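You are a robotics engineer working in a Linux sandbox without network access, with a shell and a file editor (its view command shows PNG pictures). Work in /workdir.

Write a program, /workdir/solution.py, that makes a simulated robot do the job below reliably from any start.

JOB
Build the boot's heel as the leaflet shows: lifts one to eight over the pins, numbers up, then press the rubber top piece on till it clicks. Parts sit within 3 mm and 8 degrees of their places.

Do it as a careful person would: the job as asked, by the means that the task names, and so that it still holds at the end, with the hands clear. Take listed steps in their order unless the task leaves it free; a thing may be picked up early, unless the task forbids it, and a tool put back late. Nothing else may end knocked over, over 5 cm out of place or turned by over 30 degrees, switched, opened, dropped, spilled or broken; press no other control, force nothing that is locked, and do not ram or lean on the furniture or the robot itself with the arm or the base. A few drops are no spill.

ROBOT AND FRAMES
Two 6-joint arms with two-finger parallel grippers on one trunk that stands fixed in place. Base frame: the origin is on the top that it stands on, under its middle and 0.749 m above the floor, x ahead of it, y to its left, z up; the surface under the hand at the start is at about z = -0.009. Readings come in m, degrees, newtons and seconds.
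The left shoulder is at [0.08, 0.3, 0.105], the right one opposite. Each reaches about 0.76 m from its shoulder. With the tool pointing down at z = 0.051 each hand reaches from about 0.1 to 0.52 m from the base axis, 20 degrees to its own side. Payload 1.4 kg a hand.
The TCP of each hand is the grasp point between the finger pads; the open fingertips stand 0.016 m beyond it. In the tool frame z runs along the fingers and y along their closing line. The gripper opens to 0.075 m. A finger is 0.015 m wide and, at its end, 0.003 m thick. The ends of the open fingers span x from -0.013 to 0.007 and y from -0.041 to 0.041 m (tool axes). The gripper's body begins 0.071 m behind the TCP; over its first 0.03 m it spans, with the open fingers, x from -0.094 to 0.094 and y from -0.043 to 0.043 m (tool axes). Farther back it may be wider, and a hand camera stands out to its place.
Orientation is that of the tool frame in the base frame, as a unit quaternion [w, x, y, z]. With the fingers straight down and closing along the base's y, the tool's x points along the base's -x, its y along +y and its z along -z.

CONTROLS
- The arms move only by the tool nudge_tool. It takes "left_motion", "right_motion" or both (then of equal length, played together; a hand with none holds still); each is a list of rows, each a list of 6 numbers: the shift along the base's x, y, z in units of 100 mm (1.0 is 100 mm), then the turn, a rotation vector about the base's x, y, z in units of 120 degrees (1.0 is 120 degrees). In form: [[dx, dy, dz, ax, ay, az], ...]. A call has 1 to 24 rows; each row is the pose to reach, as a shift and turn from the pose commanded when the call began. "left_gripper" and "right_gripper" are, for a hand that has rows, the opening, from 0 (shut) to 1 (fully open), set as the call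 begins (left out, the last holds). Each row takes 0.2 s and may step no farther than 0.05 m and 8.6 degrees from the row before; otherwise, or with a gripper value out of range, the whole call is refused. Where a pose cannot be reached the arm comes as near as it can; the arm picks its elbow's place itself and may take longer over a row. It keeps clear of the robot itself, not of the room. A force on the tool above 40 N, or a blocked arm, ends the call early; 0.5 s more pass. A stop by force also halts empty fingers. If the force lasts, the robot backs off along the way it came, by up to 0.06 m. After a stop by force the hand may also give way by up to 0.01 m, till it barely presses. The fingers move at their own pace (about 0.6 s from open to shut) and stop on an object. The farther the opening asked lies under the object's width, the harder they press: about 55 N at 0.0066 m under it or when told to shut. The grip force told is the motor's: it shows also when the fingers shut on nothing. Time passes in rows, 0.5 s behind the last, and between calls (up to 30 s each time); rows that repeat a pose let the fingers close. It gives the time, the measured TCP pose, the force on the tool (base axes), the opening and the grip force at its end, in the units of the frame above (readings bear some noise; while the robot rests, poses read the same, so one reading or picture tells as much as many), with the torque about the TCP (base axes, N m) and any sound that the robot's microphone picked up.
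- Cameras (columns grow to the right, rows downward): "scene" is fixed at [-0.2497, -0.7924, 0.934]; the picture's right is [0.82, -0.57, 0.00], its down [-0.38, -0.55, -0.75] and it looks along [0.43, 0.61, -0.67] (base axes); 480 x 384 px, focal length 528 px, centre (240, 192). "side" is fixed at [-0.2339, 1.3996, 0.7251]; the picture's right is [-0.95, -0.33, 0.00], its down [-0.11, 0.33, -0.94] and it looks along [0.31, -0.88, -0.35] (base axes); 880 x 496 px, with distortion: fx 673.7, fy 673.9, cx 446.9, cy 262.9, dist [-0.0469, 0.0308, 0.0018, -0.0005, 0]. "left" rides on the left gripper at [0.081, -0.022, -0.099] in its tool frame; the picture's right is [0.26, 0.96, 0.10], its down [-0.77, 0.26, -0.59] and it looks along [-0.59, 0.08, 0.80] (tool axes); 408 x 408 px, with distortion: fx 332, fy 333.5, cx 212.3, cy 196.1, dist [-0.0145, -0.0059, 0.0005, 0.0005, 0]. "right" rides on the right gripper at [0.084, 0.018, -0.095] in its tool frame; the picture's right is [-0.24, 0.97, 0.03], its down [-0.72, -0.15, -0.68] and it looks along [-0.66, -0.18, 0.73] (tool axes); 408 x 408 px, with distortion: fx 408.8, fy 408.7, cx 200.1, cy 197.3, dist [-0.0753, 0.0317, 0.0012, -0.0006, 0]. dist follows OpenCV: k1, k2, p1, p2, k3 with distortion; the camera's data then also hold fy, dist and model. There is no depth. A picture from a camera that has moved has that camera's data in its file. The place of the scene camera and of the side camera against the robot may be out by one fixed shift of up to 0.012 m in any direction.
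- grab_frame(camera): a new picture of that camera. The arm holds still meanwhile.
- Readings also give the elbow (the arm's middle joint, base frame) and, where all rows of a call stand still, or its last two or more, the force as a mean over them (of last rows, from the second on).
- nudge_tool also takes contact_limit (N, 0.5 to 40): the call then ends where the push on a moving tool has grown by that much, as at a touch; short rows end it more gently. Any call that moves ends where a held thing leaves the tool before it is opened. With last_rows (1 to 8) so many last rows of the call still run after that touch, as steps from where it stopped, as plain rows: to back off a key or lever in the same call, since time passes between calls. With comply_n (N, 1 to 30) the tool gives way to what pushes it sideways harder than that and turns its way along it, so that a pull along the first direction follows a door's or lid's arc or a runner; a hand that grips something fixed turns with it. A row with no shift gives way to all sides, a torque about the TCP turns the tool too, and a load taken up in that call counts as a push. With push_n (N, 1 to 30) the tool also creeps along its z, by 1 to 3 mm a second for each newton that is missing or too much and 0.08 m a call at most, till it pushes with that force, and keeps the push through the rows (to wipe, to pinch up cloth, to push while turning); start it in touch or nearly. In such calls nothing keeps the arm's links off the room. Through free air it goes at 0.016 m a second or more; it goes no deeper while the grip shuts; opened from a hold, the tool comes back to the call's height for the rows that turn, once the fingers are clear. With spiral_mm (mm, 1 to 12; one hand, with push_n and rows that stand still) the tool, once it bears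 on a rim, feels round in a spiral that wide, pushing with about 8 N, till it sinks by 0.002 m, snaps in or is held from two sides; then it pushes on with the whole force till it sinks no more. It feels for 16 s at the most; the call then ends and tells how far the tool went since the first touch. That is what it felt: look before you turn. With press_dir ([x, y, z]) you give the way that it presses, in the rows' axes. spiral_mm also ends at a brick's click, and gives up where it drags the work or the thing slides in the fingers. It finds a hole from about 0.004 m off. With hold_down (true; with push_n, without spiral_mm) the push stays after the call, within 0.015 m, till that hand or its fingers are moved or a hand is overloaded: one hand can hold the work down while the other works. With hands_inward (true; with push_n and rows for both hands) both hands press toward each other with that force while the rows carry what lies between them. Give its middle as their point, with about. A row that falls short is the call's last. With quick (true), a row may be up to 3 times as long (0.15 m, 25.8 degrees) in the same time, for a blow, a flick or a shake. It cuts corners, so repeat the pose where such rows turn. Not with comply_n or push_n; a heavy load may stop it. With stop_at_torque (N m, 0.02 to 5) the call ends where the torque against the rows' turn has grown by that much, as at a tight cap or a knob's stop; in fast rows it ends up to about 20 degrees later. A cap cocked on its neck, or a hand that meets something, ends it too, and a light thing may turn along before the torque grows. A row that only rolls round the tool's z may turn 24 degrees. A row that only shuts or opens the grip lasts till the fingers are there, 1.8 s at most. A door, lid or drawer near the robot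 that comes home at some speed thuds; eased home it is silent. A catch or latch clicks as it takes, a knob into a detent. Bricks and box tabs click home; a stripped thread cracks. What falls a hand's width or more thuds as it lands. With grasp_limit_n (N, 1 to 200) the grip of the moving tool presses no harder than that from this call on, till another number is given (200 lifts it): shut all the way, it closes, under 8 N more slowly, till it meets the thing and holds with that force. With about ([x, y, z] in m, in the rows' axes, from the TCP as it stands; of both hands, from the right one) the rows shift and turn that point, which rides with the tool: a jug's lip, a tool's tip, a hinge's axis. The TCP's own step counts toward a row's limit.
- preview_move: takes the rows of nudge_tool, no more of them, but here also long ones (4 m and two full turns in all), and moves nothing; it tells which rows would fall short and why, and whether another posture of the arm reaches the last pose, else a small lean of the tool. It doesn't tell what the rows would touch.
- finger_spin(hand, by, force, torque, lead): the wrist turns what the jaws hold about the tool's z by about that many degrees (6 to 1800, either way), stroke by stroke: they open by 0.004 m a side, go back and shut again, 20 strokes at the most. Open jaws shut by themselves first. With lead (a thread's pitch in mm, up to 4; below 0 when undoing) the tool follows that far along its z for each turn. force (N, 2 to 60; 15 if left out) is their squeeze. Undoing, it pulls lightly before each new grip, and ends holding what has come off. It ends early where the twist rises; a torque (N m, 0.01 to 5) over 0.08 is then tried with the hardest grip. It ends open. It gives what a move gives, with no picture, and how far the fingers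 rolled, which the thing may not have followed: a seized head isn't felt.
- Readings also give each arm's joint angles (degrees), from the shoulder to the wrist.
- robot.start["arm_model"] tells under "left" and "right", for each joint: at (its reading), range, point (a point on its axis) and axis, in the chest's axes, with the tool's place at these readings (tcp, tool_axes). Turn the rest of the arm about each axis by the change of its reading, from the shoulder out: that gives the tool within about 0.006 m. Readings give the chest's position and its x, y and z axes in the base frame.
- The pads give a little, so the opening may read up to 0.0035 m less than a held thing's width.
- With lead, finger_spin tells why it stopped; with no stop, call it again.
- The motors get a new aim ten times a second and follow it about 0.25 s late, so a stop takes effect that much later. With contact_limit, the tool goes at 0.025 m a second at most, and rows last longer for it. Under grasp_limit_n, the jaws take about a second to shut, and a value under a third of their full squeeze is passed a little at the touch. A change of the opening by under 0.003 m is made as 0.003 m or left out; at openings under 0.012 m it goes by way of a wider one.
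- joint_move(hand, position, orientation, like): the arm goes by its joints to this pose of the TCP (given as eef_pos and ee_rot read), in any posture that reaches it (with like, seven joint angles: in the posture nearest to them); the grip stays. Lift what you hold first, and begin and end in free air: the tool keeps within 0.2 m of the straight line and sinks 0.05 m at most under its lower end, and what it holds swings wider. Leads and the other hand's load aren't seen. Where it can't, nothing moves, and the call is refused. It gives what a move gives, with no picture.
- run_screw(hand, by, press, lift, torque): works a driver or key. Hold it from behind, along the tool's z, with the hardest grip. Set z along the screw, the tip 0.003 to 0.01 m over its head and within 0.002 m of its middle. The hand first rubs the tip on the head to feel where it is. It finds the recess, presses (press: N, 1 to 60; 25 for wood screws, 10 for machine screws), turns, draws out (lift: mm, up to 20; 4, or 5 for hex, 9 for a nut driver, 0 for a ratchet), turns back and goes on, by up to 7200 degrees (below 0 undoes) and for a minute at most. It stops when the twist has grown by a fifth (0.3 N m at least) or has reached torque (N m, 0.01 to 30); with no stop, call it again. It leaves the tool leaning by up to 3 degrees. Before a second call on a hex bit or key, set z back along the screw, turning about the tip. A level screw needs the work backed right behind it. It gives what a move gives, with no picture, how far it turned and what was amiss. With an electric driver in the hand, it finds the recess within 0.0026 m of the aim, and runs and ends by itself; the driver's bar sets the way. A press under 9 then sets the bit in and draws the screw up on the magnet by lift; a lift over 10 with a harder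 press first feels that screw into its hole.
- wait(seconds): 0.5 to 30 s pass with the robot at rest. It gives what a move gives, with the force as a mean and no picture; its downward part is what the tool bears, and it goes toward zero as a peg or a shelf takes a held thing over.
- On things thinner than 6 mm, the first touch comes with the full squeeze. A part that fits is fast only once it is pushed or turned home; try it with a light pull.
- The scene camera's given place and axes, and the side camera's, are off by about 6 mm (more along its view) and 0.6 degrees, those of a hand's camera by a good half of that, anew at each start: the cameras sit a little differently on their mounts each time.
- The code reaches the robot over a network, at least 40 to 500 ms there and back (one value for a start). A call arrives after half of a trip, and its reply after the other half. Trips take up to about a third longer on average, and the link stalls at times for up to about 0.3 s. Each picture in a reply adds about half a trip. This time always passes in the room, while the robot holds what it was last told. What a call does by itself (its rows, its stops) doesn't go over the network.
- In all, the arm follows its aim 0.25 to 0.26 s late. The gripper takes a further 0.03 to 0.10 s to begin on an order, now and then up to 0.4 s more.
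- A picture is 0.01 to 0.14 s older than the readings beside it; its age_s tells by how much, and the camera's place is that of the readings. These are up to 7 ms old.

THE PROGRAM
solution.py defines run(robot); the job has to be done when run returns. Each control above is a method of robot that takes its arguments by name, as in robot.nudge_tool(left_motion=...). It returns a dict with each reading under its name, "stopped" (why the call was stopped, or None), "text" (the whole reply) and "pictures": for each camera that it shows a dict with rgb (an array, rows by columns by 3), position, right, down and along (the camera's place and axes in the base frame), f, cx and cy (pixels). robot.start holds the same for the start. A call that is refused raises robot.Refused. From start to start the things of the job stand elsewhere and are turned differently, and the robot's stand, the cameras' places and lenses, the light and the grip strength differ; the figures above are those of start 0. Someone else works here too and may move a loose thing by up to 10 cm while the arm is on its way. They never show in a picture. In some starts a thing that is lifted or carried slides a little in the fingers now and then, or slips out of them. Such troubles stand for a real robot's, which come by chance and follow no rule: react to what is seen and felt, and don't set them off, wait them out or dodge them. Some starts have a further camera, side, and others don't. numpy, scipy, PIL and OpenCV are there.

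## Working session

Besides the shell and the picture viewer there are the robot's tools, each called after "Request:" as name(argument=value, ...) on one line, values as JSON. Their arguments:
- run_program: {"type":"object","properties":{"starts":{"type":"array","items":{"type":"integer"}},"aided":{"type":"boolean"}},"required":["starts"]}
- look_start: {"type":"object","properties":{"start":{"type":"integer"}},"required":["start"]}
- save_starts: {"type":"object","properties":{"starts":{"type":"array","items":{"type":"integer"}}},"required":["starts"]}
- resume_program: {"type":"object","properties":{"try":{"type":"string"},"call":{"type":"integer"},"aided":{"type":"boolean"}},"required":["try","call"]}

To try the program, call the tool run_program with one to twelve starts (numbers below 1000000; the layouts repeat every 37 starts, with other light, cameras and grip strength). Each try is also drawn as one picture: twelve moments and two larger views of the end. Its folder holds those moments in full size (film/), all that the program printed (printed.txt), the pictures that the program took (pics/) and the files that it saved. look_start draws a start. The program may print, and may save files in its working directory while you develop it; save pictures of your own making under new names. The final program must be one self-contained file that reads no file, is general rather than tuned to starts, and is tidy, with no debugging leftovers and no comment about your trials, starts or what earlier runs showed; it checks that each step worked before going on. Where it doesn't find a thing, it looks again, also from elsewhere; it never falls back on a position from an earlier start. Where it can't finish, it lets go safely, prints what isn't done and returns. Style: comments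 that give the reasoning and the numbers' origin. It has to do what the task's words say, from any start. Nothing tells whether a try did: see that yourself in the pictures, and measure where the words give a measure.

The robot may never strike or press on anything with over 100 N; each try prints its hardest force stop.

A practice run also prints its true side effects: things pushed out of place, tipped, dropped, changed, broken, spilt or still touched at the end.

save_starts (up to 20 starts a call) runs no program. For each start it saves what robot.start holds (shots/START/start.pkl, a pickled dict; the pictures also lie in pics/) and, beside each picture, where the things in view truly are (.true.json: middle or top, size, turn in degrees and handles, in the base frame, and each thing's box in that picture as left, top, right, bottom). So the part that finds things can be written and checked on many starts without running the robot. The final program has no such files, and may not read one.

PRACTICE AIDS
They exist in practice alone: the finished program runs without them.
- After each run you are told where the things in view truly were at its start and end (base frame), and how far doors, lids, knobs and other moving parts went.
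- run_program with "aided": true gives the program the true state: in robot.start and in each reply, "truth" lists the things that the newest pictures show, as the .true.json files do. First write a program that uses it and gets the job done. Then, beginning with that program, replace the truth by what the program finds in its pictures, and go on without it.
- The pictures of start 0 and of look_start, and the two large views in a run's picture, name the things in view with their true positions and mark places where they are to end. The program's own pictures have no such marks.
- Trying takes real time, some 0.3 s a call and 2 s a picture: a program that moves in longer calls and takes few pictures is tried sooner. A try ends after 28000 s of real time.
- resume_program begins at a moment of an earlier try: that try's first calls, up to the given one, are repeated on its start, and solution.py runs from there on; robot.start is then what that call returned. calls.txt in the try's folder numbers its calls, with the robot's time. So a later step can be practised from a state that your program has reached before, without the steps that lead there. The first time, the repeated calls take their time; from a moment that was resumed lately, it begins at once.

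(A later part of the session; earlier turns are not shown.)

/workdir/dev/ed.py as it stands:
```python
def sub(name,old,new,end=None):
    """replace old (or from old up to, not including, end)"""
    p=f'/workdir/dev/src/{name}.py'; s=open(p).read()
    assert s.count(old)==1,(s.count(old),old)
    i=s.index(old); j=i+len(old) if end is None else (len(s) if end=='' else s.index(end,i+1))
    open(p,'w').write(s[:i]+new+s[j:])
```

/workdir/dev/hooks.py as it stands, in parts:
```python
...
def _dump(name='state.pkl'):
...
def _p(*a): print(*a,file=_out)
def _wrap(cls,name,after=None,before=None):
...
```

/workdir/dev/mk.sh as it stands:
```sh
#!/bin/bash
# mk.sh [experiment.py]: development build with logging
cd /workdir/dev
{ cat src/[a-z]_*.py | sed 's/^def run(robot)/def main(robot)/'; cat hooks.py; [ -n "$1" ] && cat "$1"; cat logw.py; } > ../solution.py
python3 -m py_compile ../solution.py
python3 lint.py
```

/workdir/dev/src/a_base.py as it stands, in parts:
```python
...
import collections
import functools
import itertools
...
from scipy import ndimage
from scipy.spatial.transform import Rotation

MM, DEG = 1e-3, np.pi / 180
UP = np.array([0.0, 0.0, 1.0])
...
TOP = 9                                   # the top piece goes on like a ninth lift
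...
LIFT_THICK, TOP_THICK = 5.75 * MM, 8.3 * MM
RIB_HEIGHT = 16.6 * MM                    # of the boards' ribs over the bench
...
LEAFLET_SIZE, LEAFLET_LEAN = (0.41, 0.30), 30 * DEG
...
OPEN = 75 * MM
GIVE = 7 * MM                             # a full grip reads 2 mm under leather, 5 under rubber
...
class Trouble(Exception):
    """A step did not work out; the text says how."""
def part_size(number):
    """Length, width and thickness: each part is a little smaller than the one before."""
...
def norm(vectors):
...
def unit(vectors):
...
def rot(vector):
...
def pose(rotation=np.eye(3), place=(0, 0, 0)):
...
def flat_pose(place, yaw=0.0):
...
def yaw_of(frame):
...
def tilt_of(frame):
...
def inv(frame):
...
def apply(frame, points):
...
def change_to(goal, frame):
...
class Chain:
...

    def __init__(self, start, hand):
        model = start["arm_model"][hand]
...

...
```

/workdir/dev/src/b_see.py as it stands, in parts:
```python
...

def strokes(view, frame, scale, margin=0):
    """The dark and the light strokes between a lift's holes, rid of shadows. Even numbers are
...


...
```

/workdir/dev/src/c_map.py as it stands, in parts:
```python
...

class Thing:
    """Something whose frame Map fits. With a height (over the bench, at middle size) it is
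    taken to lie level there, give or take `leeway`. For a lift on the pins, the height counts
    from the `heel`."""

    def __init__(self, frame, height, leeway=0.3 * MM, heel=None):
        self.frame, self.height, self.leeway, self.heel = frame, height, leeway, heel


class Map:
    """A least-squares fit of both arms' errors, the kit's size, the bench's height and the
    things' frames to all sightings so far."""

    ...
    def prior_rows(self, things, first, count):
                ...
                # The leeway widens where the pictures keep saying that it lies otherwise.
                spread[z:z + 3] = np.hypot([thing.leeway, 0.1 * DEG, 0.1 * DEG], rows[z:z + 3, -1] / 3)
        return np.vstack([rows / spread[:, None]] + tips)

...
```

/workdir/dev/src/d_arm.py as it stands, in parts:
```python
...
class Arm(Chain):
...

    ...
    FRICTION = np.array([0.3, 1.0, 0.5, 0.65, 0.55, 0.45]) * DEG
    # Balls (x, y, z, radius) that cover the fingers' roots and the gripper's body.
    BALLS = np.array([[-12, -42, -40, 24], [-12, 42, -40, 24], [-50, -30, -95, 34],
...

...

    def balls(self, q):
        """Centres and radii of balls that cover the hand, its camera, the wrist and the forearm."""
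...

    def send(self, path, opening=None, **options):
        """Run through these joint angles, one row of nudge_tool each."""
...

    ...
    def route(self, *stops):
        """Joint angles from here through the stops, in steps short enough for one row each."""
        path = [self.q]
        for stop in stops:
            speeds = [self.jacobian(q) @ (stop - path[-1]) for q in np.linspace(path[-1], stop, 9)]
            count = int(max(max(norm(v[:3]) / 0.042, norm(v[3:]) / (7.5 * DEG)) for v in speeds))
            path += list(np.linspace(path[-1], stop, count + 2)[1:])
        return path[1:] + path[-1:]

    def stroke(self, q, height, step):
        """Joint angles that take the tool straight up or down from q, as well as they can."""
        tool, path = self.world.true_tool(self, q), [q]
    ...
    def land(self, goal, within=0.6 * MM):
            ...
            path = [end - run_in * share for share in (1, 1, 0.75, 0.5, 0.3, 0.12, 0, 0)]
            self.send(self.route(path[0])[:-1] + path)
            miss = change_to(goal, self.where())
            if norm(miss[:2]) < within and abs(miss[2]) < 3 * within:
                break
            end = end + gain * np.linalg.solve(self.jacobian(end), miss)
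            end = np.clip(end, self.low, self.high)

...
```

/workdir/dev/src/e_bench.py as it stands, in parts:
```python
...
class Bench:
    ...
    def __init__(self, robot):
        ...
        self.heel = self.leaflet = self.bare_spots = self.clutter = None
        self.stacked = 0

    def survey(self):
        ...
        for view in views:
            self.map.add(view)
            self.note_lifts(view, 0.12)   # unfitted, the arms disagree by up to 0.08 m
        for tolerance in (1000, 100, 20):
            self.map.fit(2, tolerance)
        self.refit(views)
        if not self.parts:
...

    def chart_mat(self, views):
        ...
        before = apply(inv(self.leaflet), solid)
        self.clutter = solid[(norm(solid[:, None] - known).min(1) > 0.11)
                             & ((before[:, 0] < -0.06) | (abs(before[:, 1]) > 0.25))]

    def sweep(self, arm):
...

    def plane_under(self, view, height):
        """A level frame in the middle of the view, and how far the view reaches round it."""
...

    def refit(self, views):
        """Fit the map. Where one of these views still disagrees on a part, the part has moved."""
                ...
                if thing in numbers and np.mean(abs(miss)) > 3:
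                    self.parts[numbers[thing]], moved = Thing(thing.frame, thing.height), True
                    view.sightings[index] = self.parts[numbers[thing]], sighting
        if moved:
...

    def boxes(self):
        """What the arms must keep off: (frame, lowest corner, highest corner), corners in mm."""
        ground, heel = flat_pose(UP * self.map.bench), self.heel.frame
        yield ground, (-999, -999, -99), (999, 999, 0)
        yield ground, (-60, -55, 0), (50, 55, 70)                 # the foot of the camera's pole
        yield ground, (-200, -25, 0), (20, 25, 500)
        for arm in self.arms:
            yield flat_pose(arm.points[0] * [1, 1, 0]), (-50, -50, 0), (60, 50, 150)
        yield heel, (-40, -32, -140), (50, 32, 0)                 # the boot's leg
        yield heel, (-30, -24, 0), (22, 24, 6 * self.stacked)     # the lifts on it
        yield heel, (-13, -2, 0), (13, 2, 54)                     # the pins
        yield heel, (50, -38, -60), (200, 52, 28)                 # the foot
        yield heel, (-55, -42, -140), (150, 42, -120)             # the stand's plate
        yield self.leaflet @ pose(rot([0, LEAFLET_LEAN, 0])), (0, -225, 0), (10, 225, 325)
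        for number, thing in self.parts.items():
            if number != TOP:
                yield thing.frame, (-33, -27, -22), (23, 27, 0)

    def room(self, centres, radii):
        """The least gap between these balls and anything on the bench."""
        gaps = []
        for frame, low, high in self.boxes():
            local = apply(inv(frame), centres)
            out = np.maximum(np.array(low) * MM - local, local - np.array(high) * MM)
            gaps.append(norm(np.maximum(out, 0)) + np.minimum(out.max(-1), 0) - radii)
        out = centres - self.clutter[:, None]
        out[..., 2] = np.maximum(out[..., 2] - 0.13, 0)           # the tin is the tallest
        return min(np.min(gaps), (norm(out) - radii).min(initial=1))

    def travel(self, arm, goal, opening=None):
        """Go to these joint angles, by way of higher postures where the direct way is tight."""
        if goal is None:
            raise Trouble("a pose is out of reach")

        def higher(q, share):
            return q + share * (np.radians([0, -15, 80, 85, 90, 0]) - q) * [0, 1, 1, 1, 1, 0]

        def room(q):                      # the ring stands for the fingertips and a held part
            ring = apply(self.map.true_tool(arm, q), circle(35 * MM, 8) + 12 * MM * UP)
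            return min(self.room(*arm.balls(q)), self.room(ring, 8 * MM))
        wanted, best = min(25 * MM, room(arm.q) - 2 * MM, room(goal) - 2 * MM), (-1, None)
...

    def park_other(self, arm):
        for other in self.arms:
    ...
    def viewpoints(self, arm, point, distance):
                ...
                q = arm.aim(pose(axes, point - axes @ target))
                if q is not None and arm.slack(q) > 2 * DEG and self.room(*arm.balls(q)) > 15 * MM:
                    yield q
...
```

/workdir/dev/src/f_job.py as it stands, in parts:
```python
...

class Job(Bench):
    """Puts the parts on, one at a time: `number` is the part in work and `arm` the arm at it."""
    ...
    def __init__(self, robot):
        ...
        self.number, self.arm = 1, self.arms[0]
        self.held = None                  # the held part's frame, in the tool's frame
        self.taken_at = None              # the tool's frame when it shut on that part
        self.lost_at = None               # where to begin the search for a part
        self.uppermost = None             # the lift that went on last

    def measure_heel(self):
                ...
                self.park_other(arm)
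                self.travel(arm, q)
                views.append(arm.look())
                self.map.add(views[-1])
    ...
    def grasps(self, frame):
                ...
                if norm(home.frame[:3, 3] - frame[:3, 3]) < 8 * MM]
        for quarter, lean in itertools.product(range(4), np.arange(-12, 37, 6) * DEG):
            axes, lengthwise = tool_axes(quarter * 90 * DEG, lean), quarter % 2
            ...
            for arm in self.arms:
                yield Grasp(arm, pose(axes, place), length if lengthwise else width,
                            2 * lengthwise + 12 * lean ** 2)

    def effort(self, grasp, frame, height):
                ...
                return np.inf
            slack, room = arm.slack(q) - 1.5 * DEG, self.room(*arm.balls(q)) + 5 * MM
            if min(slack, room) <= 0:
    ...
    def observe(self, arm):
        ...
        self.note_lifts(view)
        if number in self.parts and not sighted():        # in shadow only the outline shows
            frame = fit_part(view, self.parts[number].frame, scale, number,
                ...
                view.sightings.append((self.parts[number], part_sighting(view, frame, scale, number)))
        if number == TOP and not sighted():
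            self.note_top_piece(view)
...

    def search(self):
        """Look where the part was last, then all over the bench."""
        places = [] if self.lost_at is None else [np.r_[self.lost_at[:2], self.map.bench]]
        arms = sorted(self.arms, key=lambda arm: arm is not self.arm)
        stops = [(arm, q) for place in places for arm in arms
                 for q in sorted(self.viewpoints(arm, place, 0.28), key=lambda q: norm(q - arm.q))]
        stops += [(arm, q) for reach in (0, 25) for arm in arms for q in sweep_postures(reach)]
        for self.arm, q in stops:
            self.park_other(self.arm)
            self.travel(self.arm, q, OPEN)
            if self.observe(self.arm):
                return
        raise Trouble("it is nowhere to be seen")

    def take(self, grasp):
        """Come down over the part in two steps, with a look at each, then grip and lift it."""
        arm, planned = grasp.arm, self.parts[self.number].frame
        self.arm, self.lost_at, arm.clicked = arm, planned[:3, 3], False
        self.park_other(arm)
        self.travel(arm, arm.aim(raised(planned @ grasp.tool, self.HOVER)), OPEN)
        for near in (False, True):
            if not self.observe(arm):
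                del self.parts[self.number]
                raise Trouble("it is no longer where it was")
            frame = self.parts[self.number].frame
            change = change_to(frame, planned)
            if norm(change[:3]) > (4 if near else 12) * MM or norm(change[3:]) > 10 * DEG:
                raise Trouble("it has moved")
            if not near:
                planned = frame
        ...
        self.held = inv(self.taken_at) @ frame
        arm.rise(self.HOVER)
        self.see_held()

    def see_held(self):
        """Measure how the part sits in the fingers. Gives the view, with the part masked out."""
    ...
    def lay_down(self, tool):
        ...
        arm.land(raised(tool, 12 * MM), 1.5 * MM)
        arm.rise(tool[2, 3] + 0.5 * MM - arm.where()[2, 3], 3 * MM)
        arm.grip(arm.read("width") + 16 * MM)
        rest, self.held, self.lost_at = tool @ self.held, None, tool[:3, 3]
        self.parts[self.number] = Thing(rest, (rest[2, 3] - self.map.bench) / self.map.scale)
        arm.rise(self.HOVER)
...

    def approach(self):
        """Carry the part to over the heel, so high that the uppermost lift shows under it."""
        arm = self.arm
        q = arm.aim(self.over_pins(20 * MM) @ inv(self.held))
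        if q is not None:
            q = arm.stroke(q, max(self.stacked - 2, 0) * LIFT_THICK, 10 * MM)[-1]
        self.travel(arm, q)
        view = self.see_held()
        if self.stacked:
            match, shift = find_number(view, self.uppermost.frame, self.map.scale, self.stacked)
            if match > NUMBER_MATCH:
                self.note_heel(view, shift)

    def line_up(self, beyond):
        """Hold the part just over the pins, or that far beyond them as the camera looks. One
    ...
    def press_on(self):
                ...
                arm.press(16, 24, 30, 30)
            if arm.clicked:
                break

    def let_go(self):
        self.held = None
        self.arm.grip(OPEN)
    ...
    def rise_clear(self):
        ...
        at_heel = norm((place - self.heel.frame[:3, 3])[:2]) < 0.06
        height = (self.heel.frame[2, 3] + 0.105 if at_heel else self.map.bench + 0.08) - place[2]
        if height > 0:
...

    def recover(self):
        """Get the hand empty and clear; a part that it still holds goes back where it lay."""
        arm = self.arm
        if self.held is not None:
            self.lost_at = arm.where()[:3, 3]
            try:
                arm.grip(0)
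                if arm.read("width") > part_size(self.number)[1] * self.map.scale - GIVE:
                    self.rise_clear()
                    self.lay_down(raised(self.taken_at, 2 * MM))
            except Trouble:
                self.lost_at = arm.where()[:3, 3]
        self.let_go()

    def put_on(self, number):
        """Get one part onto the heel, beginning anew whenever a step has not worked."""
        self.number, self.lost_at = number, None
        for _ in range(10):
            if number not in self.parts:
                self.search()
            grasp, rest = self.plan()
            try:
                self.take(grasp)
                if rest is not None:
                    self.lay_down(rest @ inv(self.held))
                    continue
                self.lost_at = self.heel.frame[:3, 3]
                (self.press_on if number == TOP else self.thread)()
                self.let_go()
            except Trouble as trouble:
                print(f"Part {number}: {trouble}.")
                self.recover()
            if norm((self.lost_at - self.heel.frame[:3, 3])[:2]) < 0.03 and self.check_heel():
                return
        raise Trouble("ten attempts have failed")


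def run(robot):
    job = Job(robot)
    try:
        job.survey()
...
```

```bash
cd /workdir/dev && export OMP_NUM_THREADS=1 && cat > mv.py <<'E'
"""when things other than the part in work moved (aided runs)"""
from st import *
for run in sys.argv[1:]:
    log=load('/workdir/runs/'+run,False); k=-1; last=[]
    for i,(n,a,r) in enumerate(log):
        if n=='grab_frame': k+=1
        if not isinstance(r,dict) or 'truth' not in r or n not in('start','grab_frame'): continue
        t=r['truth']; t=t['things'] if isinstance(t,dict) else t
        for x in t:
            if x['name'] in('heel lift','rubber top piece'): continue
            c=np.array(x['centre']); m=[l for l in last if l[0]==x['name'] and norm(l[1]-c)<0.13]
            if not m: last.append([x['name'],c,x['yaw'],k]); continue
            m=m[0]
            if norm(m[1]-c)>0.0018: print(run,x['name'],'v%d->v%d'%(m[3],k),'call',i,(c-m[1])/MM,x['yaw']-m[2],c); m[1]=c; m[2]=x['yaw']
            m[3]=k
E
python3 mv.py 016_start21 016_start9 016_start14 016_start28; grep -v '^  ' ../runs/016_start21/trace.txt;  grep -A1 -v '^  ' ../runs/016_start21/trace.txt | grep held
```

```text
016_start21 ribbed board v34->v35 call 95 [4. 3. 0.] -1.0 [ 0.26 -0.08 -0.  ]
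016_start21 ribbed board v48->v49 call 148 [3. 5. 0.] -1.0 [ 0.28  0.45 -0.  ]
016_start21 ribbed board v62->v63 call 208 [-1.  4.  0.] 0.0 [ 0.28  0.46 -0.  ]
016_start21 ribbed board v84->v85 call 296 [2. 3. 0.] 0.0 [ 0.29  0.46 -0.  ]
016_start21 ribbed board v93->v94 call 336 [ 0. -4.  0.] 0.0 [ 0.26 -0.08 -0.  ]
016_start21 ribbed board v115->v116 call 419 [1. 3. 0.] 1.0 [ 0.29  0.46 -0.  ]
016_start9 ribbed board v45->v46 call 134 [0. 4. 0.] 1.0 [ 0.24 -0.36  0.  ]
016_start9 ribbed board v61->v62 call 193 [ 0. -4.  0.] 1.0 [0.19 0.17 0.  ]
016_start28 ribbed board v41->v42 call 117 [1. 2. 0.] 0.0 [ 0.28 -0.03  0.  ]
016_start28 ribbed board v50->v51 call 151 [1. 2. 0.] -1.0 [ 0.29 -0.02  0.  ]
016_start28 ribbed board v67->v68 call 215 [-1.  3.  0.] 0.0 [ 0.28 -0.02  0.  ]
1 right 0 0 op 54.7 at [200 -90  22] tilt 0 REST [200 -90  13] t 123 cpu 9
1 left 90 12 op 56.6 at [202 -89  22] tilt 0  t 164 cpu 11
2 left 0 0 op 52.6 at [232 409  22] tilt 0 REST [232 409  13] t 251 cpu 14
2 left 90 12 op 55.1 at [231 410  22] tilt 0  t 280 cpu 16
3 left 0 0 op 50.6 at [242 494  23] tilt 0 REST [242 494  14] t 366 cpu 20
3 left 90 12 op 53.5 at [240 494  23] tilt 0  t 396 cpu 21
4 right 0 12 op 48.5 at [311 -49  22] tilt 0 REST [311 -49  14] t 451 cpu 25
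4 left 90 12 op 51.8 at [311 -50  22] tilt 0  t 495 cpu 27
5 left 90 12 op 50.2 at [317 405  22] tilt 0  t 557 cpu 30
6 right 0 -6 op 44.5 at [ 279 -137   22] tilt 0 REST [ 279 -137   13] t 607 cpu 34
6 left 90 18 op 48.5 at [ 278 -140   22] tilt 0  t 655 cpu 35
7 left 90 12 op 46.9 at [228 -17  22] tilt 0  t 733 cpu 39
8 left 90 12 op 45.3 at [316 494  22] tilt 0  t 801 cpu 43
9 left 0 -12 op 38.4 at [440 654   8] tilt 0 REST [440 654   0] t 919 cpu 46
9 left 90 24 op 43.4 at [441 656   8] tilt 0  t 967 cpu 48
  v34 held [ 1.  -0.7 -0.8] [0 0 0] sup 0.93 w 52.8  F [ 0 -1 -3]
  v38 held [1.7 0.6 1.5] [-1 -1 -1] sup 0.91 w 55.5  F [ 0  1 -2]
  v48 held [-0.7  1.  -1.3] [-1 -1 -2] sup 0.85 w 50.7  F [-1 -2 -4]
  v52 held [-1.8  0.5  1.3] [-1 -1 -1] sup 0.88 w 53.8  F [ 0  0 -3]
  v62 held [-2.5  0.5  0.7] [0 0 0] sup 0.94 w 48.8  F [ 0 -2 -3]
  v66 held [-1.4  0.5  5. ] [-1  0 -1] sup 0.87 w 52.1  F [ 0  0 -3]
  v74 held [-2.4 -0.3  3.9] [0 1 1] sup 0.89 w 46.7  F [-2 -1 -5]
  v78 held [0.3 0.6 2.3] [-1 -1 -1] sup 0.89 w 50.5  F [-1  2 -2]
  v85 held [2.7 0.5 0.8] [0 1 1] sup 0.93 w 48.8  F [-1 -2 -4]
  v93 held [-1.9 -0.7  0.6] [ 0 -1  0] sup 0.86 w 42.9  F [-1 -1 -2]
  v97 held [-3.8  1.  -0.7] [-1 -1  0] sup 0.92 w 47.3  F [-5  8 -3]
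  v106 held [ 0.   0.3 -0.5] [-1  1  1] sup 0.92 w 45.8  F [ 0  0 -3]
  v116 held [-1.3  0.6  2.4] [ 0 -1 -1] sup 0.73 w 44.1  F [ 0  0 -4]
  v130 held [-0.2  0.6  3.5] [ 1 -5  1] sup 0.72 w 33.4  F [-6 -7 -3]
  v134 held [-0.8 -0.7  4. ] [ 1 -1  0] sup 0.93 w 38.6  F [-8 -8 -2]
```

```bash
cd /workdir/dev && cp -r src src_old2 && export OMP_NUM_THREADS=1 && cat > /tmp/e.py <<'E'
import sys; sys.path.insert(0,'/workdir/dev')
from ed import sub
sub('d_arm','''    # Balls (x, y, z, radius) that cover the fingers' roots''','''    # Balls (x, y, z, radius) that cover the gripper's body and its two triangular fingers.
    BALLS = np.array([[x, side * y, z, radius] for side in (-1, 1) for x, y, z, radius in (
        (-44, 0, -125, 48), (-50, 30, -95, 34), (-8, 50, -50, 22), (-78, 55, -62, 14),
        (-48, 46, -32, 10))]) * MM

''','    def __init__')
sub('d_arm','''    def balls(self, q):''','''    def balls(self, q, more=np.zeros((0, 4))):
        """Balls that cover the hand, its camera, the wrist and the forearm, and `more` balls
        that ride with the tool."""
        (read, joints, _), tool = self.links(q), self.world.true_tool(self, q)
        hand = np.vstack([self.BALLS, np.r_[apply(self.mount, -0.012 * UP), 0.024],
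                          np.r_[apply(inv(read), joints[4]), 0.048], more])
        return np.vstack([np.c_[apply(tool, hand[:, :3]), hand[:, 3]],
                          np.c_[np.linspace(joints[2], joints[3], 4), np.full(4, 0.045)]])

''','    def send')
sub('d_arm','''        """Joint angles from here through the stops''','''        """Joint angles from here through the stops, in steps short enough for one row each.
        Each stop is repeated, as the trailing arm would cut the corner."""
        path = [self.q]
        for stop in stops:
            speeds = [self.jacobian(q) @ (stop - path[-1]) for q in np.linspace(path[-1], stop, 9)]
            count = int(max(max(norm(v[:3]) / 0.042, norm(v[3:]) / (7.5 * DEG)) for v in speeds))
            path += [*np.linspace(path[-1], stop, count + 2)[1:], stop]
        return path[1:]

''','    def stroke')
sub('d_arm','''            self.send(self.route(path[0])[:-1] + path)
            miss = change_to(goal, self.where())
''','''            self.send(self.route(path[0])[:-1] + path)
            miss = change_to(goal, self.where())
            if norm(miss[:3]) > 15 * MM:  # as where the robot keeps the hand off its own base
                raise Trouble("the hand does not get there")
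''')
sub('e_bench','''    def boxes(self):''','''    def boxes(self):
        """What the arms must keep off: (frame, lowest corner, highest corner), corners in mm."""
        ground, heel = flat_pose(UP * self.map.bench), self.heel.frame
        yield ground, (-999, -999, -99), (999, 999, 0)
        yield ground, (-60, -55, 0), (50, 55, 70)                 # the foot of the camera's pole
        yield ground, (-200, -25, 0), (20, 25, 500)
        for arm in self.arms:
            yield flat_pose(arm.points[0] * [1, 1, 0]), (-50, -50, 0), (60, 50, 150)
        yield heel, (-40, -32, -140), (50, 32, 0)                 # the boot's leg
        yield heel, (-30, -24, 0), (22, 24, 6 * self.stacked)     # the lifts on it
        yield heel, (-13, -2, 0), (13, 2, 52)                     # the pins
        yield heel, (50, -38, -60), (165, 52, 26)                 # the foot
        yield heel, (165, -22, -35), (196, 45, 30)                # the toe
        yield heel, (-55, -42, -140), (150, 42, -120)             # the stand's plate
        yield self.leaflet @ pose(rot([0, LEAFLET_LEAN, 0])), (0, -225, 0), (10, 225, 325)
        for number, thing in self.parts.items():
            if number != TOP:
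                yield thing.frame, (-33, -27, -22), (23, 27, 0)

    def room(self, balls):
        """The gap between each of these balls and the nearest thing on the bench."""
        centres = balls[..., :3]
        gaps = np.hypot(self.clutter.query(centres[..., :2])[0],
                        np.maximum(centres[..., 2] - 0.13, 0))    # the tin is the tallest
        for frame, *corners in self.boxes():
            local, (low, high) = apply(inv(frame), centres), np.array(corners) * MM * self.map.scale
            out = np.maximum(low - local, local - high)
            gaps = np.minimum(gaps, norm(np.maximum(out, 0)) + np.minimum(out.max(-1), 0))
        return gaps - balls[..., 3]

    def find_way(self, arm, goal):
        """Two postures by way of which the arm keeps well clear, with what it holds."""
        load = np.array([[0, -39, 10, 8], [0, 39, 10, 8]]) * MM   # the fingertips
        if self.held is not None:
            rim = apply(self.held, circle(21 * MM, 8) - np.array([5, 0, 3]) * MM)
            load = np.c_[rim, np.full(8, 9 * MM)]

        @functools.lru_cache(None)
        def leg(start, end):
            """The cost of a leg, which trades its length for some 35 mm of room, and its room."""
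            balls = np.array([arm.balls(q, load) for q in np.linspace(start, end, 6)])
            room = self.room(np.linspace(balls[:-1], balls[1:], 5))
            return ((np.exp(-room / (7 * MM)) + 0.002) * norm(np.diff(balls, axis=0))).sum(), room.min()

        def legs(*stops):
            stops = [tuple(q) for q in stops]
            return np.array([leg(*pair) for pair in zip(stops, stops[1:])]).T

        def cost(way):
            return legs(arm.q, *way, goal)[0].sum()

        def above(q):
            upright = (np.radians([0, -15, 80, 85, 90, 0]) - q) * [0, 1, 1, 1, 1, 0]
            return [q, *arm.stroke(q, 0.16, 0.06), q + 0.5 * upright, q + upright]
        way = np.array(min(itertools.product(above(arm.q), above(goal)), key=cost))
        at_ends, chance = legs(arm.q, arm.q, goal, goal)[1, ::2].min(), np.random.default_rng(0)
        for _ in range(60):
            if legs(arm.q, *way, goal)[1].min() > 30 * MM:
                break
            other = way + chance.normal(0, 6 * DEG, way.shape) * chance.permutation([[0], [1]])
            way = min(way, np.clip(other, arm.low, arm.high), key=cost)
        if legs(arm.q, *way, goal)[1].min() < min(at_ends, 0) - 5 * MM:
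            raise Trouble("there is no clear way")
        return way

    def travel(self, arm, goal, opening=None):
        if goal is None:
            raise Trouble("a pose is out of reach")
        arm.send(arm.route(*self.find_way(arm, goal), goal), opening)

''','    def park_other')
sub('e_bench','''self.room(*arm.balls(q)) > 15 * MM''','''self.room(arm.balls(q)).min() > 15 * MM''')
sub('e_bench','''        self.clutter = solid[(norm(solid[:, None] - known).min(1) > 0.11)
                             & ((before[:, 0] < -0.06) | (abs(before[:, 1]) > 0.25))]
''','''        solid = solid[(norm(solid[:, None] - known).min(1) > 0.11)
                      & ((before[:, 0] < -0.06) | (abs(before[:, 1]) > 0.25))]
        self.clutter = KDTree(solid[:, :2])
''')
sub('e_bench','''        self.stacked = 0
''','''        self.stacked = 0                  # how many parts lie home on the heel
        self.held = None                  # the held part's frame, in the tool's frame
''')
sub('f_job','''        self.held = None                  # the held part's frame, in the tool's frame
''','')
sub('a_base','''from scipy.spatial.transform''','''from scipy.spatial import KDTree
from scipy.spatial.transform''')
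sub('f_job','self.room(*arm.balls(q)) + 5 * MM','self.room(arm.balls(q)).min() + 5 * MM')
E
python3 /tmp/e.py; cat >> st.py <<'E'
_state=state
def state(run,name='state.pkl'):
    b,V=_state(run,name)
    if isinstance(b.clutter,np.ndarray): b.clutter=KDTree(b.clutter[:,:2])
    return b,V
E
cat > /tmp/a.py <<'E'
import sys; sys.path.insert(0,'/workdir/dev')
from st import *
b,V=state('016_start3'); R=b.arms[1]; b.held=V[71].held; R.q=V[71].q; b.stacked=3
t=time.time(); w=b.find_way(R,V[72].q); print(time.time()-t)
for q in R.route(*w,V[72].q):
    f=inv(b.heel.frame)@b.map.true_tool(R,q)@b.held; print((f[:3,3]/MM).round(0),round(tilt_of(f)/DEG),(q/DEG).round(),round(b.room(R.balls(q)).min()/MM))
print(KDTree(np.zeros((0,2))).query(np.zeros((2,3,2))))
E
python3 /tmp/a.py
```

```text
0.6524674892425537
[257. -19. -49.] 6 [ 23.   1. 112.  52.  70. -66.] 24
[280. -22. -28.] 11 [ 22.  -1. 109.  58.  74. -67.] 46
[303. -30.  -5.] 16 [ 21.  -3. 105.  65.  79. -68.] 66
[326. -40.  19.] 21 [ 20.  -4. 101.  71.  84. -69.] 90
[326. -40.  19.] 21 [ 20.  -4. 101.  71.  84. -69.] 90
[305. -21.  40.] 19 [ 23.  -2.  95.  72.  84. -67.] 80
[283.  -4.  62.] 18 [ 26.  -0.  88.  73.  83. -65.] 79
[260.   9.  83.] 18 [ 29.   2.  81.  73.  82. -63.] 90
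[235.  18. 105.] 18 [ 32.   4.  75.  74.  82. -61.] 106
[209.  25. 127.] 18 [ 35.   6.  68.  75.  81. -58.] 119
[183.  28. 148.] 19 [ 38.   8.  62.  76.  81. -56.] 136
[157.  28. 169.] 20 [ 41.  10.  55.  76.  80. -54.] 154
[157.  28. 169.] 20 [ 41.  10.  55.  76.  80. -54.] 154
[124.  30. 156.] 16 [ 44.  16.  50.  77.  78. -52.] 147
[ 91.  28. 141.] 13 [ 47.  21.  46.  79.  76. -50.] 137
[ 59.  23. 124.] 9 [ 50.  27.  41.  80.  74. -49.] 119
[ 27.  15. 106.] 6 [ 53.  32.  36.  81.  72. -47.] 96
[-4.  3. 86.] 2 [ 56.  38.  31.  82.  70. -45.] 78
[-4.  3. 86.] 2 [ 56.  38.  31.  82.  70. -45.] 78
(array([[inf, inf, inf],
       [inf, inf, inf]]), array([[0, 0, 0],
       [0, 0, 0]]))
```

```bash
cd /workdir/dev && export OMP_NUM_THREADS=1 && cat > /tmp/e.py <<'E'
import sys; sys.path.insert(0,'/workdir/dev')
from ed import sub
sub('c_map','''class Thing:''','''class Thing:
    """Something whose frame Map fits. It is taken to lie level at `height` (over the bench, at
    middle size), give or take `leeway` and `tilt`. For a lift on the pins, the height counts
    from the `heel`."""

    def __init__(self, frame, height, leeway=0.3 * MM, tilt=0.1 * DEG, heel=None):
        self.frame, self.height, self.heel = frame, height, heel
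        self.leeway, self.tilt = leeway, tilt


''','class Map:')
sub('c_map','''                spread[z:z + 3] = np.hypot([thing.leeway, 0.1 * DEG, 0.1 * DEG], rows[z:z + 3, -1] / 3)
''','''                spread[z:z + 3] = np.hypot([thing.leeway, thing.tilt, thing.tilt],
                                           rows[z:z + 3, -1] / 3)
''')
sub('e_bench','''    def plane_under(self''','''    def planes(self, view, height):
        """Where to seek a part, as (level frame, reach): at this height in the middle of the
        view, and on the boot's sole, where it may have fallen."""
        camera, along = view.pose[:3, 3], view.pose[:3, 2]
        drop = camera[2] - self.map.bench - height * self.map.scale
        ahead = along * [1, 1, 0] * drop / max(-along[2], 0.5)
        yield flat_pose(camera + ahead - UP * drop), np.clip(norm(ahead) + 0.7 * drop, 0.1, 0.3)
        if self.homes and camera[2] > self.heel.frame[2, 3] + 0.08:
            yield self.heel.frame @ pose(place=[0.09, 0, 0.018]), 0.13

    def lying_at(self, frame, *leeways):
        return Thing(frame, (frame[2, 3] - self.map.bench) / self.map.scale, *leeways)

    def note(self, view, number, frame, sighting, gate):
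        """Book a sighting. A part that is no longer where it was starts afresh; after the
        survey that means it was moved or has fallen, and may lie anyhow."""
        thing = self.parts.get(number)
        if (thing is None or abs(yaw_of(inv(thing.frame) @ frame)) > 25 * DEG
                or norm((frame - thing.frame)[:3, 3]) > gate + 2 * thing.leeway):
            self.parts[number] = self.lying_at(frame, *((20 * MM, 4 * DEG) if self.homes else ()))
        view.sightings.append((self.parts[number], sighting))

    def note_lifts(self, view, gate=15 * MM):
        """Seek lifts under the camera, and farther off where the map has one."""
        areas = list(self.planes(view, RIB_HEIGHT + LIFT_THICK))[::-1]
        areas += [(thing.frame, 30 * MM + thing.leeway) for thing in self.parts.values()
                  if view.shows(view.project(thing.frame[:3, 3]))]
        found = {}
        for plane, reach in areas:
            found.update(find_lifts(view, plane, reach))
        for number, (frame, scale) in found.items():
            if number > self.stacked:
                self.note(view, number, frame, hole_sighting(view, frame, scale), gate)

    def note_top_piece(self, view):
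        for plane, reach in self.planes(view, TOP_THICK):
            frame = find_top_piece(view, plane, reach, self.map.scale)
            if frame is not None:
                self.note(view, TOP, frame, part_sighting(view, frame, self.map.scale, TOP), 20 * MM)
                break

''','    def refit')
sub('e_bench','''                    self.parts[numbers[thing]], moved = Thing(thing.frame, thing.height), True
''','''                    self.parts[numbers[thing]], moved = copy.copy(thing), True
''')
sub('a_base','import functools','import contextlib\nimport copy\nimport functools')
sub('f_job','''        if number in self.parts and not sighted():''','''        thing = self.parts.get(number)
        if thing and (thing.tilt > DEG or not sighted()):     # the outline shows in shadow too
            spread = np.r_[np.full(3, 3 * MM + thing.leeway / 3), np.full(2, DEG + 2 * thing.tilt), 4 * DEG]
            frame = fit_part(view, thing.frame, scale, number, spread)
            if outline_support(view, frame, scale, number) > 0.75:
                view.sightings.append((thing, part_sighting(view, frame, scale, number)))
''','''        if number == TOP and not sighted():''')
sub('f_job','''        self.map.add(view)
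        self.note_lifts(view)
        thing =''','''        self.map.add(view)
        if self.stacked:                  # behind the pins, that lift's number could be misread
            view.hide(apply(self.uppermost.frame, circle(8 * MM, 6)))
        self.note_lifts(view)
        thing =''')
sub('f_job','''    def search(self):''','''    def search(self):
        """Look where the part was last, then all over the bench, and once it is found, from
        two more sides."""
        def around(point):
            stops = [(arm, q) for arm in self.arms for q in self.viewpoints(arm, point, 0.24)]
            return sorted(stops, key=lambda stop: stop[0] is not self.arm)

        def shows_from(arm, q):
            with contextlib.suppress(Trouble):
                self.park_other(arm)
                self.arm = arm
                self.travel(arm, q, OPEN)
                return self.observe(arm)
        stops = [] if self.lost_at is None else around(np.r_[self.lost_at[:2], self.map.bench + 0.06])
        stops += [(arm, q) for reach in (0, 25) for arm in self.arms for q in sweep_postures(reach)
                  if self.room(arm.balls(q)).min() > 20 * MM]
        if not any(shows_from(*stop) for stop in stops):
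            raise Trouble("it is nowhere to be seen")
        for stop in around(self.parts[self.number].frame[:3, 3])[:4:2]:
            shows_from(*stop)

''','    def take(self')
sub('f_job','''            if norm(change[:3]) > (4 if near else 12) * MM or norm(change[3:]) > 10 * DEG:
                raise Trouble("it has moved")
''','''            if norm(change[:3]) > (4 if near else 12) * MM or norm(change[3:]) > 10 * DEG:
                raise Moved("it has moved")
''')
sub('f_job','raise Trouble("it is no longer where it was")','raise Moved("it is no longer where it was")')
sub('f_job','''class Job(Bench):''','''class Moved(Trouble):
    """The part does not lie as the plan had it."""


class Job(Bench):''')
sub('f_job','''        self.uppermost = None ''','''        self.failed = []                  # the grasps with which this part has not worked out
        self.uppermost = None ''')
sub('f_job','''                yield Grasp(arm, pose(axes, place), length if lengthwise else width,
                            2 * lengthwise + 12 * lean ** 2)
''','''                doubt = sum(8 / (1 + norm(axes - grasp.tool[:3, :3]).sum() / 0.4)
                            for grasp in self.failed if grasp.arm is arm)
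                yield Grasp(arm, pose(axes, place), length if lengthwise else width,
                            2 * lengthwise + 12 * lean ** 2 + doubt)
''')
sub('f_job','np.arange(-12, 37, 6) * DEG','np.arange(-18, 43, 6) * DEG')
sub('f_job','''        arm.rise(self.HOVER)
        self.see_held()
''','''        arm.rise(self.HOVER)
        self.rise_clear()
        self.see_held()
''')
sub('f_job','''self.map.bench + 0.08) - place[2]''','''self.map.bench + 0.06) - place[2]''')
sub('f_job','''        arm.rise(tool[2, 3] + 0.5 * MM - arm.where()[2, 3], 3 * MM)
''','''        arm.rise(tool[2, 3] + 1.5 * MM - arm.where()[2, 3], 3 * MM)
''')
sub('f_job','''Thing(rest, (rest[2, 3] - self.map.bench) / self.map.scale)''','''self.lying_at(rest, 2 * MM)''')
sub('f_job','self.lay_down(raised(self.taken_at, 2 * MM))','self.lay_down(self.taken_at)')
sub('f_job','''    def approach(self):''','''    def approach(self):
        """Carry the part to over the heel, so high and so far beyond it that the uppermost
        lift's number shows under its near edge."""
        arm, camera = self.arm, (inv(self.held) @ self.arm.mount)[:3, 3]
        gap = 22 * MM + max(self.stacked - 2, 0) * LIFT_THICK
        hidden = max(45 * MM - (norm(camera[:2]) - 28 * MM) * 55 * MM / camera[2], 0)
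        for beyond in (hidden * bool(self.stacked), 0):
            frame = self.over_pins(20 * MM) @ pose(place=-beyond * unit(camera * [1, 1, 0]))
            q = arm.aim(frame @ inv(self.held))
            if q is not None:
                q = arm.stroke(q, gap - 20 * MM, 10 * MM)[-1]
                if self.room(arm.balls(q)).min() > 10 * MM:
                    break
''','''        self.travel(arm, q)
        view = self.see_held()''')
sub('f_job','''            if arm.clicked:
                break

    def let_go''','''            if arm.clicked:
                break
        arm.press(20)                     # to be sure that it bears on the lifts all round

    def let_go''')
sub('f_job','''    def recover(self):''','''    def recover(self):
        """Get the hand empty and clear; a part that it still holds goes back where it lay."""
        arm = self.arm
        if self.held is not None:
            with contextlib.suppress(Trouble):
                arm.grip(0)
                if arm.read("width") > part_size(self.number)[1] * self.map.scale - GIVE:
                    self.rise_clear()
                    self.lay_down(self.taken_at)
            self.lost_at = arm.where()[:3, 3]
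        with contextlib.suppress(Trouble):
            self.let_go()

    def put_on(self, number):
        """Get one part onto the heel, beginning anew whenever a step has not worked."""
        self.number, self.lost_at, self.failed = number, None, []
        for _ in range(12):
            if number not in self.parts:
                self.search()
            grasp, rest = self.plan()
            try:
                self.take(grasp)
                if rest is not None:
                    self.lay_down(rest @ inv(self.held))
                    continue
                self.lost_at = self.heel.frame[:3, 3]
                (self.press_on if number == TOP else self.thread)()
                self.let_go()
            except Trouble as trouble:
                print(f"Part {number}: {trouble}.")
                if not isinstance(trouble, Moved):
                    self.failed.append(grasp)
                self.recover()
            if norm((self.lost_at - self.heel.frame[:3, 3])[:2]) < 0.04 and self.check_heel():
                return
        raise Trouble("twelve attempts have failed")


def run(robot):
    job = Job(robot)
    try:
        job.survey()
        job.measure_heel()
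        for number in range(1, TOP + 1):
            job.put_on(number)
        print("The heel is built: eight lifts, and the top piece has clicked home.")
    except Trouble as trouble:
        names = [f"lift {number}" for number in range(job.stacked + 1, TOP)] + ["the top piece"]
        print(f"Stopped at {names[0]}: {trouble}. Not on the heel: {', '.join(names)}.")
    with contextlib.suppress(Trouble):
        job.park_other(None)
''','')
E
python3 /tmp/e.py; cat >> hooks.py <<'E'
def _a(s,r,pre):
    _dump('state0.pkl'); o=[]
    for v in _views:
        for t,g in v.sightings:
            if t is s.heel: o.append(int((abs(g.misfit(v,t.frame,s.map.scale)[0])<1.5).sum()))
    _p('  pins',o,'parts',sorted(s.parts),'scale %.3f'%s.map.scale)
_wrap(Job,'measure_heel',_a)
for _n in ('find_way','plan'): _wrap(Job,_n)
E
./mk.sh
```

```text
UNUSED tilt_of
```

Request:
run_program(starts=[3,28,14,7,1,5], aided=true)

```text
start 3: the program ran to its end; ended at 953 s after 445 calls; force stops 0; side effects: none; picture: runs/018_start3/film.png
truly, at the start (base frame, m): heel lift middle [0.251, -0.217, 0.014], turned -85.0 degrees; heel lift middle [0.411, 0.201, 0.014], turned 70.0 degrees; heel lift middle [0.341, 0.314, 0.014], turned 58.0 degrees; heel lift middle [0.34, -0.131, 0.014], turned -90.0 degrees; heel lift middle [0.321, 0.232, 0.014], turned -88.0 degrees; heel lift middle [0.343, -0.22, 0.014], turned -98.0 degrees; heel lift middle [0.251, -0.134, 0.014], turned -85.0 degrees; heel lift middle [0.437, 0.289, 0.014], turned 73.0 degrees; rubber top piece middle [0.277, 0.515, 0.0], turned 4.0 degrees; ribbed board middle [0.382, 0.259, 0.003], turned -106.0 degrees; ribbed board middle [0.298, -0.179, 0.003], turned -89.0 degrees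; heel leaflet middle [0.639, 0.112, 0.123], turned -79.0 degrees; sealed cement tin middle [0.649, 0.509, 0.059], turned -9.0 degrees; sneaker middle [0.722, -0.255, 0.044], turned 47.0 degrees
truly, at the end (base frame, m): heel lift middle [0.302, 0.105, 0.123], turned -77.0 degrees; heel lift middle [0.303, 0.104, 0.129], turned -78.0 degrees; heel lift middle [0.303, 0.103, 0.135], turned -80.0 degrees; heel lift middle [0.303, 0.102, 0.141], turned -78.0 degrees; heel lift middle [0.303, 0.101, 0.147], turned -79.0 degrees; heel lift middle [0.304, 0.101, 0.153], turned -78.0 degrees; heel lift middle [0.303, 0.1, 0.158], turned -79.0 degrees; heel lift middle [0.304, 0.099, 0.164], turned -78.0 degrees; rubber top piece middle [0.304, 0.098, 0.173], turned -78.0 degrees; ribbed board middle [0.381, 0.259, 0.003], turned -106.0 degrees; ribbed board middle [0.298, -0.179, 0.003], turned -89.0 degrees
Part 1: it does not sit well in the fingers.
The heel is built: eight lifts, and the top piece has clicked home.

start 28: the program ran to its end; ended at 1201 s after 508 calls; force stops 0; side effects: none; picture: runs/018_start28/film.png
truly, at the start (base frame, m): heel lift middle [0.437, -0.591, 0.012], turned -66.0 degrees; heel lift middle [0.329, -0.07, 0.012], turned -114.0 degrees; heel lift middle [0.237, -0.063, 0.012], turned -102.0 degrees; heel lift middle [0.507, -0.489, 0.012], turned -79.0 degrees; heel lift middle [0.239, 0.019, 0.012], turned 84.0 degrees; heel lift middle [0.527, -0.572, 0.012], turned -81.0 degrees; heel lift middle [0.333, 0.015, 0.012], turned -98.0 degrees; heel lift middle [0.427, -0.524, 0.012], turned 94.0 degrees; rubber top piece middle [0.503, -0.145, -0.003], turned 125.0 degrees; sealed cement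 tin middle [0.536, 0.29, 0.053], turned 75.0 degrees; ribbed board middle [0.284, -0.028, 0.001], turned -93.0 degrees; ribbed board middle [0.477, -0.544, 0.001], turned -77.0 degrees; heel leaflet middle [0.667, -0.059, 0.135], turned -51.0 degrees
truly, at the end (base frame, m): heel lift middle [0.347, -0.208, 0.12], turned -56.0 degrees; heel lift middle [0.348, -0.209, 0.126], turned -57.0 degrees; heel lift middle [0.349, -0.21, 0.132], turned -56.0 degrees; heel lift middle [0.348, -0.21, 0.138], turned -55.0 degrees; heel lift middle [0.349, -0.211, 0.144], turned -57.0 degrees; heel lift middle [0.349, -0.211, 0.15], turned -54.0 degrees; heel lift middle [0.35, -0.213, 0.155], turned -57.0 degrees; heel lift middle [0.35, -0.213, 0.161], turned -56.0 degrees; rubber top piece middle [0.351, -0.214, 0.17], turned -56.0 degrees; sealed cement tin middle [0.536, 0.29, 0.053], turned 75.0 degrees; ribbed board middle [0.477, -0.544, 0.001], turned -77.0 degrees
Part 5: it has moved.
Part 5: the fingers did not shut on its edges.
Part 5: the fingers did not shut on its edges.
Part 5: the fingers did not shut on its edges.
Part 5: the fingers did not shut on its edges.
Part 5: the fingers did not shut on its edges.
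The heel is built: eight lifts, and the top piece has clicked home.

start 14: the program ran to its end; ended at 962 s after 459 calls; force stops 1, the hardest at 44 N; side effects: none; picture: runs/018_start14/film.png
truly, at the start (base frame, m): heel lift middle [0.41, -0.395, 0.019], turned 174.0 degrees; heel lift middle [0.078, 0.085, 0.019], turned 145.0 degrees; heel lift middle [0.199, 0.084, 0.019], turned 121.0 degrees; heel lift middle [0.133, 0.027, 0.019], turned -23.0 degrees; heel lift middle [0.362, -0.286, 0.019], turned -10.0 degrees; heel lift middle [0.44, -0.317, 0.019], turned -35.0 degrees; heel lift middle [0.334, -0.369, 0.019], turned 154.0 degrees; heel lift middle [0.145, 0.149, 0.019], turned -56.0 degrees; rubber top piece middle [0.016, -0.171, 0.003], turned 171.0 degrees; ribbed board middle [0.383, -0.342, 0.008], turned -24.0 degrees; sealed cement tin middle [0.333, 0.487, 0.059], turned 86.0 degrees; heel leaflet middle [0.514, 0.142, 0.134], turned -46.0 degrees; ribbed board middle [0.14, 0.083, 0.008], turned -48.0 degrees
truly, at the end (base frame, m): heel lift middle [0.214, -0.021, 0.121], turned -47.0 degrees; heel lift middle [0.215, -0.022, 0.126], turned -48.0 degrees; heel lift middle [0.215, -0.023, 0.131], turned -49.0 degrees; heel lift middle [0.216, -0.023, 0.137], turned -47.0 degrees; heel lift middle [0.216, -0.023, 0.142], turned -49.0 degrees; heel lift middle [0.217, -0.024, 0.148], turned -48.0 degrees; heel lift middle [0.217, -0.025, 0.154], turned -49.0 degrees; heel lift middle [0.218, -0.025, 0.159], turned -48.0 degrees; rubber top piece middle [0.016, -0.171, 0.003], turned 171.0 degrees; ribbed board middle [0.386, -0.343, 0.008], turned -24.0 degrees; ribbed board middle [0.14, 0.084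, 0.008], turned -48.0 degrees; sealed cement tin middle [0.333, 0.487, 0.059], turned 86.0 degrees
Part 4: the fingers did not shut on its edges.
Part 9: the hand does not get there.
Part 9: the hand does not get there.
Part 9: the hand does not get there.
Part 9: it is no longer where it was.
Stopped at the top piece: it is nowhere to be seen. Not on the heel: the top piece.

start 7: the program ran to its end; ended at 1185 s after 604 calls; force stops 2, the hardest at 40 N; side effects: none; picture: runs/018_start7/film.png
truly, at the start (base frame, m): heel lift middle [0.179, -0.123, 0.011], turned -101.0 degrees; heel lift middle [0.299, -0.094, 0.011], turned 53.0 degrees; heel lift middle [0.26, -0.171, 0.011], turned 41.0 degrees; heel lift middle [0.296, 0.475, 0.011], turned -128.0 degrees; heel lift middle [0.286, 0.348, 0.011], turned -157.0 degrees; heel lift middle [0.223, -0.052, 0.011], turned 61.0 degrees; heel lift middle [0.231, 0.427, 0.011], turned 20.0 degrees; heel lift middle [0.347, 0.396, 0.011], turned -141.0 degrees; rubber top piece middle [0.401, 0.556, -0.003], turned 19.0 degrees; sneaker middle [0.353, -0.457, 0.04], turned -3.0 degrees; ribbed board middle [0.239, -0.11, 0.0], turned -119.0 degrees; ribbed board middle [0.289, 0.41, 0.0], turned -145.0 degrees; heel leaflet middle [0.538, -0.061, 0.133], turned -126.0 degrees
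truly, at the end (base frame, m): heel lift middle [0.313, 0.17, 0.123], turned -119.0 degrees; heel lift middle [0.312, 0.17, 0.129], turned -119.0 degrees; heel lift middle [0.311, 0.169, 0.135], turned -121.0 degrees; heel lift middle [0.311, 0.168, 0.141], turned -120.0 degrees; heel lift middle [0.311, 0.168, 0.147], turned -119.0 degrees; heel lift middle [0.122, 0.146, -0.004], turned 91.0 degrees; heel lift middle [0.231, 0.427, 0.011], turned 20.0 degrees; heel lift middle [0.347, 0.396, 0.011], turned -141.0 degrees; rubber top piece middle [0.401, 0.556, -0.003], turned 19.0 degrees; ribbed board middle [0.24, -0.109, 0.0], turned -118.0 degrees; ribbed board middle [0.289, 0.41, 0.0], turned -145.0 degrees
Part 6: the fingers did not shut on its edges.
Part 6: it is no longer where it was.
Part 6: it is no longer where it was.
Part 6: stopped in row 11 (left hand): the force on the tool passed its limit at 40 N (the readings are from after the stop).
Part 6: it is no longer where it was.
Part 6: it is no longer where it was.
Part 6: it is no longer where it was.
Part 6: it is no longer where it was.
Part 6: it is no longer where it was.
Part 6: it is no longer where it was.
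Part 6: it is no longer where it was.
Stopped at lift 6: twelve attempts have failed. Not on the heel: lift 6, lift 7, lift 8, the top piece.

start 1: the program ran to its end; ended at 2554 s after 1095 calls; force stops 4, the hardest at 48 N; side effects: none; picture: runs/018_start1/film.png
truly, at the start (base frame, m): heel lift middle [0.268, -0.3, 0.018], turned 129.0 degrees; heel lift middle [0.368, 0.244, 0.018], turned -122.0 degrees; heel lift middle [0.18, -0.389, 0.018], turned -135.0 degrees; heel lift middle [0.177, -0.309, 0.018], turned 107.0 degrees; heel lift middle [0.334, 0.163, 0.018], turned -115.0 degrees; heel lift middle [0.419, 0.127, 0.018], turned -105.0 degrees; heel lift middle [0.443, 0.201, 0.018], turned 55.0 degrees; heel lift middle [0.265, -0.39, 0.018], turned -78.0 degrees; rubber top piece middle [0.163, 0.247, 0.004], turned -55.0 degrees; ribbed board middle [0.389, 0.184, 0.007], turned -110.0 degrees; ribbed board middle [0.22, -0.345, 0.007], turned -88.0 degrees; sneaker middle [0.633, -0.414, 0.047], turned 33.0 degrees; sealed cement tin middle [0.706, 0.231, 0.063], turned -42.0 degrees; heel leaflet middle [0.664, -0.055, 0.127], turned -89.0 degrees
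truly, at the end (base frame, m): heel lift middle [0.286, 0.01, 0.126], turned -90.0 degrees; heel lift middle [0.286, 0.009, 0.132], turned -91.0 degrees; heel lift middle [0.286, 0.008, 0.138], turned -91.0 degrees; heel lift middle [0.286, 0.007, 0.144], turned -92.0 degrees; heel lift middle [0.286, 0.007, 0.149], turned -92.0 degrees; heel lift middle [0.286, 0.006, 0.155], turned -92.0 degrees; heel lift middle [0.286, 0.005, 0.161], turned -94.0 degrees; heel lift middle [0.285, 0.004, 0.167], turned -92.0 degrees; rubber top piece middle [0.352, 0.38, 0.004], turned -152.0 degrees; ribbed board middle [0.389, 0.184, 0.007], turned -110.0 degrees
Part 9: stopped in row 4 (right hand): the held thing left the tool.
Part 9: its holes do not find the pins.
Part 9: it does not sit well in the fingers.
Part 9: a pose is out of reach.
Part 9: it does not sit well in the fingers.
Part 9: it has moved.
Part 9: its holes do not find the pins.
Part 9: it has moved.
Part 9: the hand does not get there.
Part 9: its holes do not find the pins.
Stopped at the top piece: twelve attempts have failed. Not on the heel: the top piece.

start 5: the program ran to its end; ended at 1717 s after 767 calls; force stops 0; side effects: none; picture: runs/018_start5/film.png
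truly, at the start (base frame, m): heel lift middle [0.296, -0.343, 0.019], turned 74.0 degrees; heel lift middle [0.177, 0.154, 0.019], turned 91.0 degrees; heel lift middle [0.282, 0.082, 0.019], turned -102.0 degrees; heel lift middle [0.415, -0.28, 0.019], turned -102.0 degrees; heel lift middle [0.19, 0.061, 0.019], turned -81.0 degrees; heel lift middle [0.388, -0.366, 0.019], turned 67.0 degrees; heel lift middle [0.328, -0.254, 0.019], turned -97.0 degrees; heel lift middle [0.264, 0.156, 0.019], turned 101.0 degrees; rubber top piece middle [0.429, 0.312, 0.004], turned 144.0 degrees; ribbed board middle [0.36, -0.312, 0.008], turned -105.0 degrees; ribbed board middle [0.226, 0.111, 0.008], turned -80.0 degrees; heel leaflet middle [0.631, -0.125, 0.123], turned -82.0 degrees; sneaker middle [0.632, -0.493, 0.05], turned 68.0 degrees; sealed cement tin middle [0.753, 0.183, 0.06], turned -9.0 degrees
truly, at the end (base frame, m): heel lift middle [0.306, -0.015, 0.126], turned -91.0 degrees; heel lift middle [0.306, -0.016, 0.132], turned -92.0 degrees; heel lift middle [0.306, -0.016, 0.138], turned -90.0 degrees; heel lift middle [0.307, -0.017, 0.144], turned -92.0 degrees; heel lift middle [0.307, -0.018, 0.149], turned -91.0 degrees; heel lift middle [0.306, -0.019, 0.155], turned -90.0 degrees; heel lift middle [0.306, 0.002, 0.161], turned -87.0 degrees; heel lift middle [0.264, 0.152, 0.019], turned 101.0 degrees; rubber top piece middle [0.429, 0.312, 0.004], turned 144.0 degrees; ribbed board middle [0.227, 0.106, 0.008], turned -79.0 degrees; ribbed board middle [0.36, -0.312, 0.008], turned -105.0 degrees
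Part 4: its holes do not find the pins.
Part 4: its holes do not find the pins.
Stopped at lift 7: it is nowhere to be seen. Not on the heel: lift 7, lift 8, the top piece.
```

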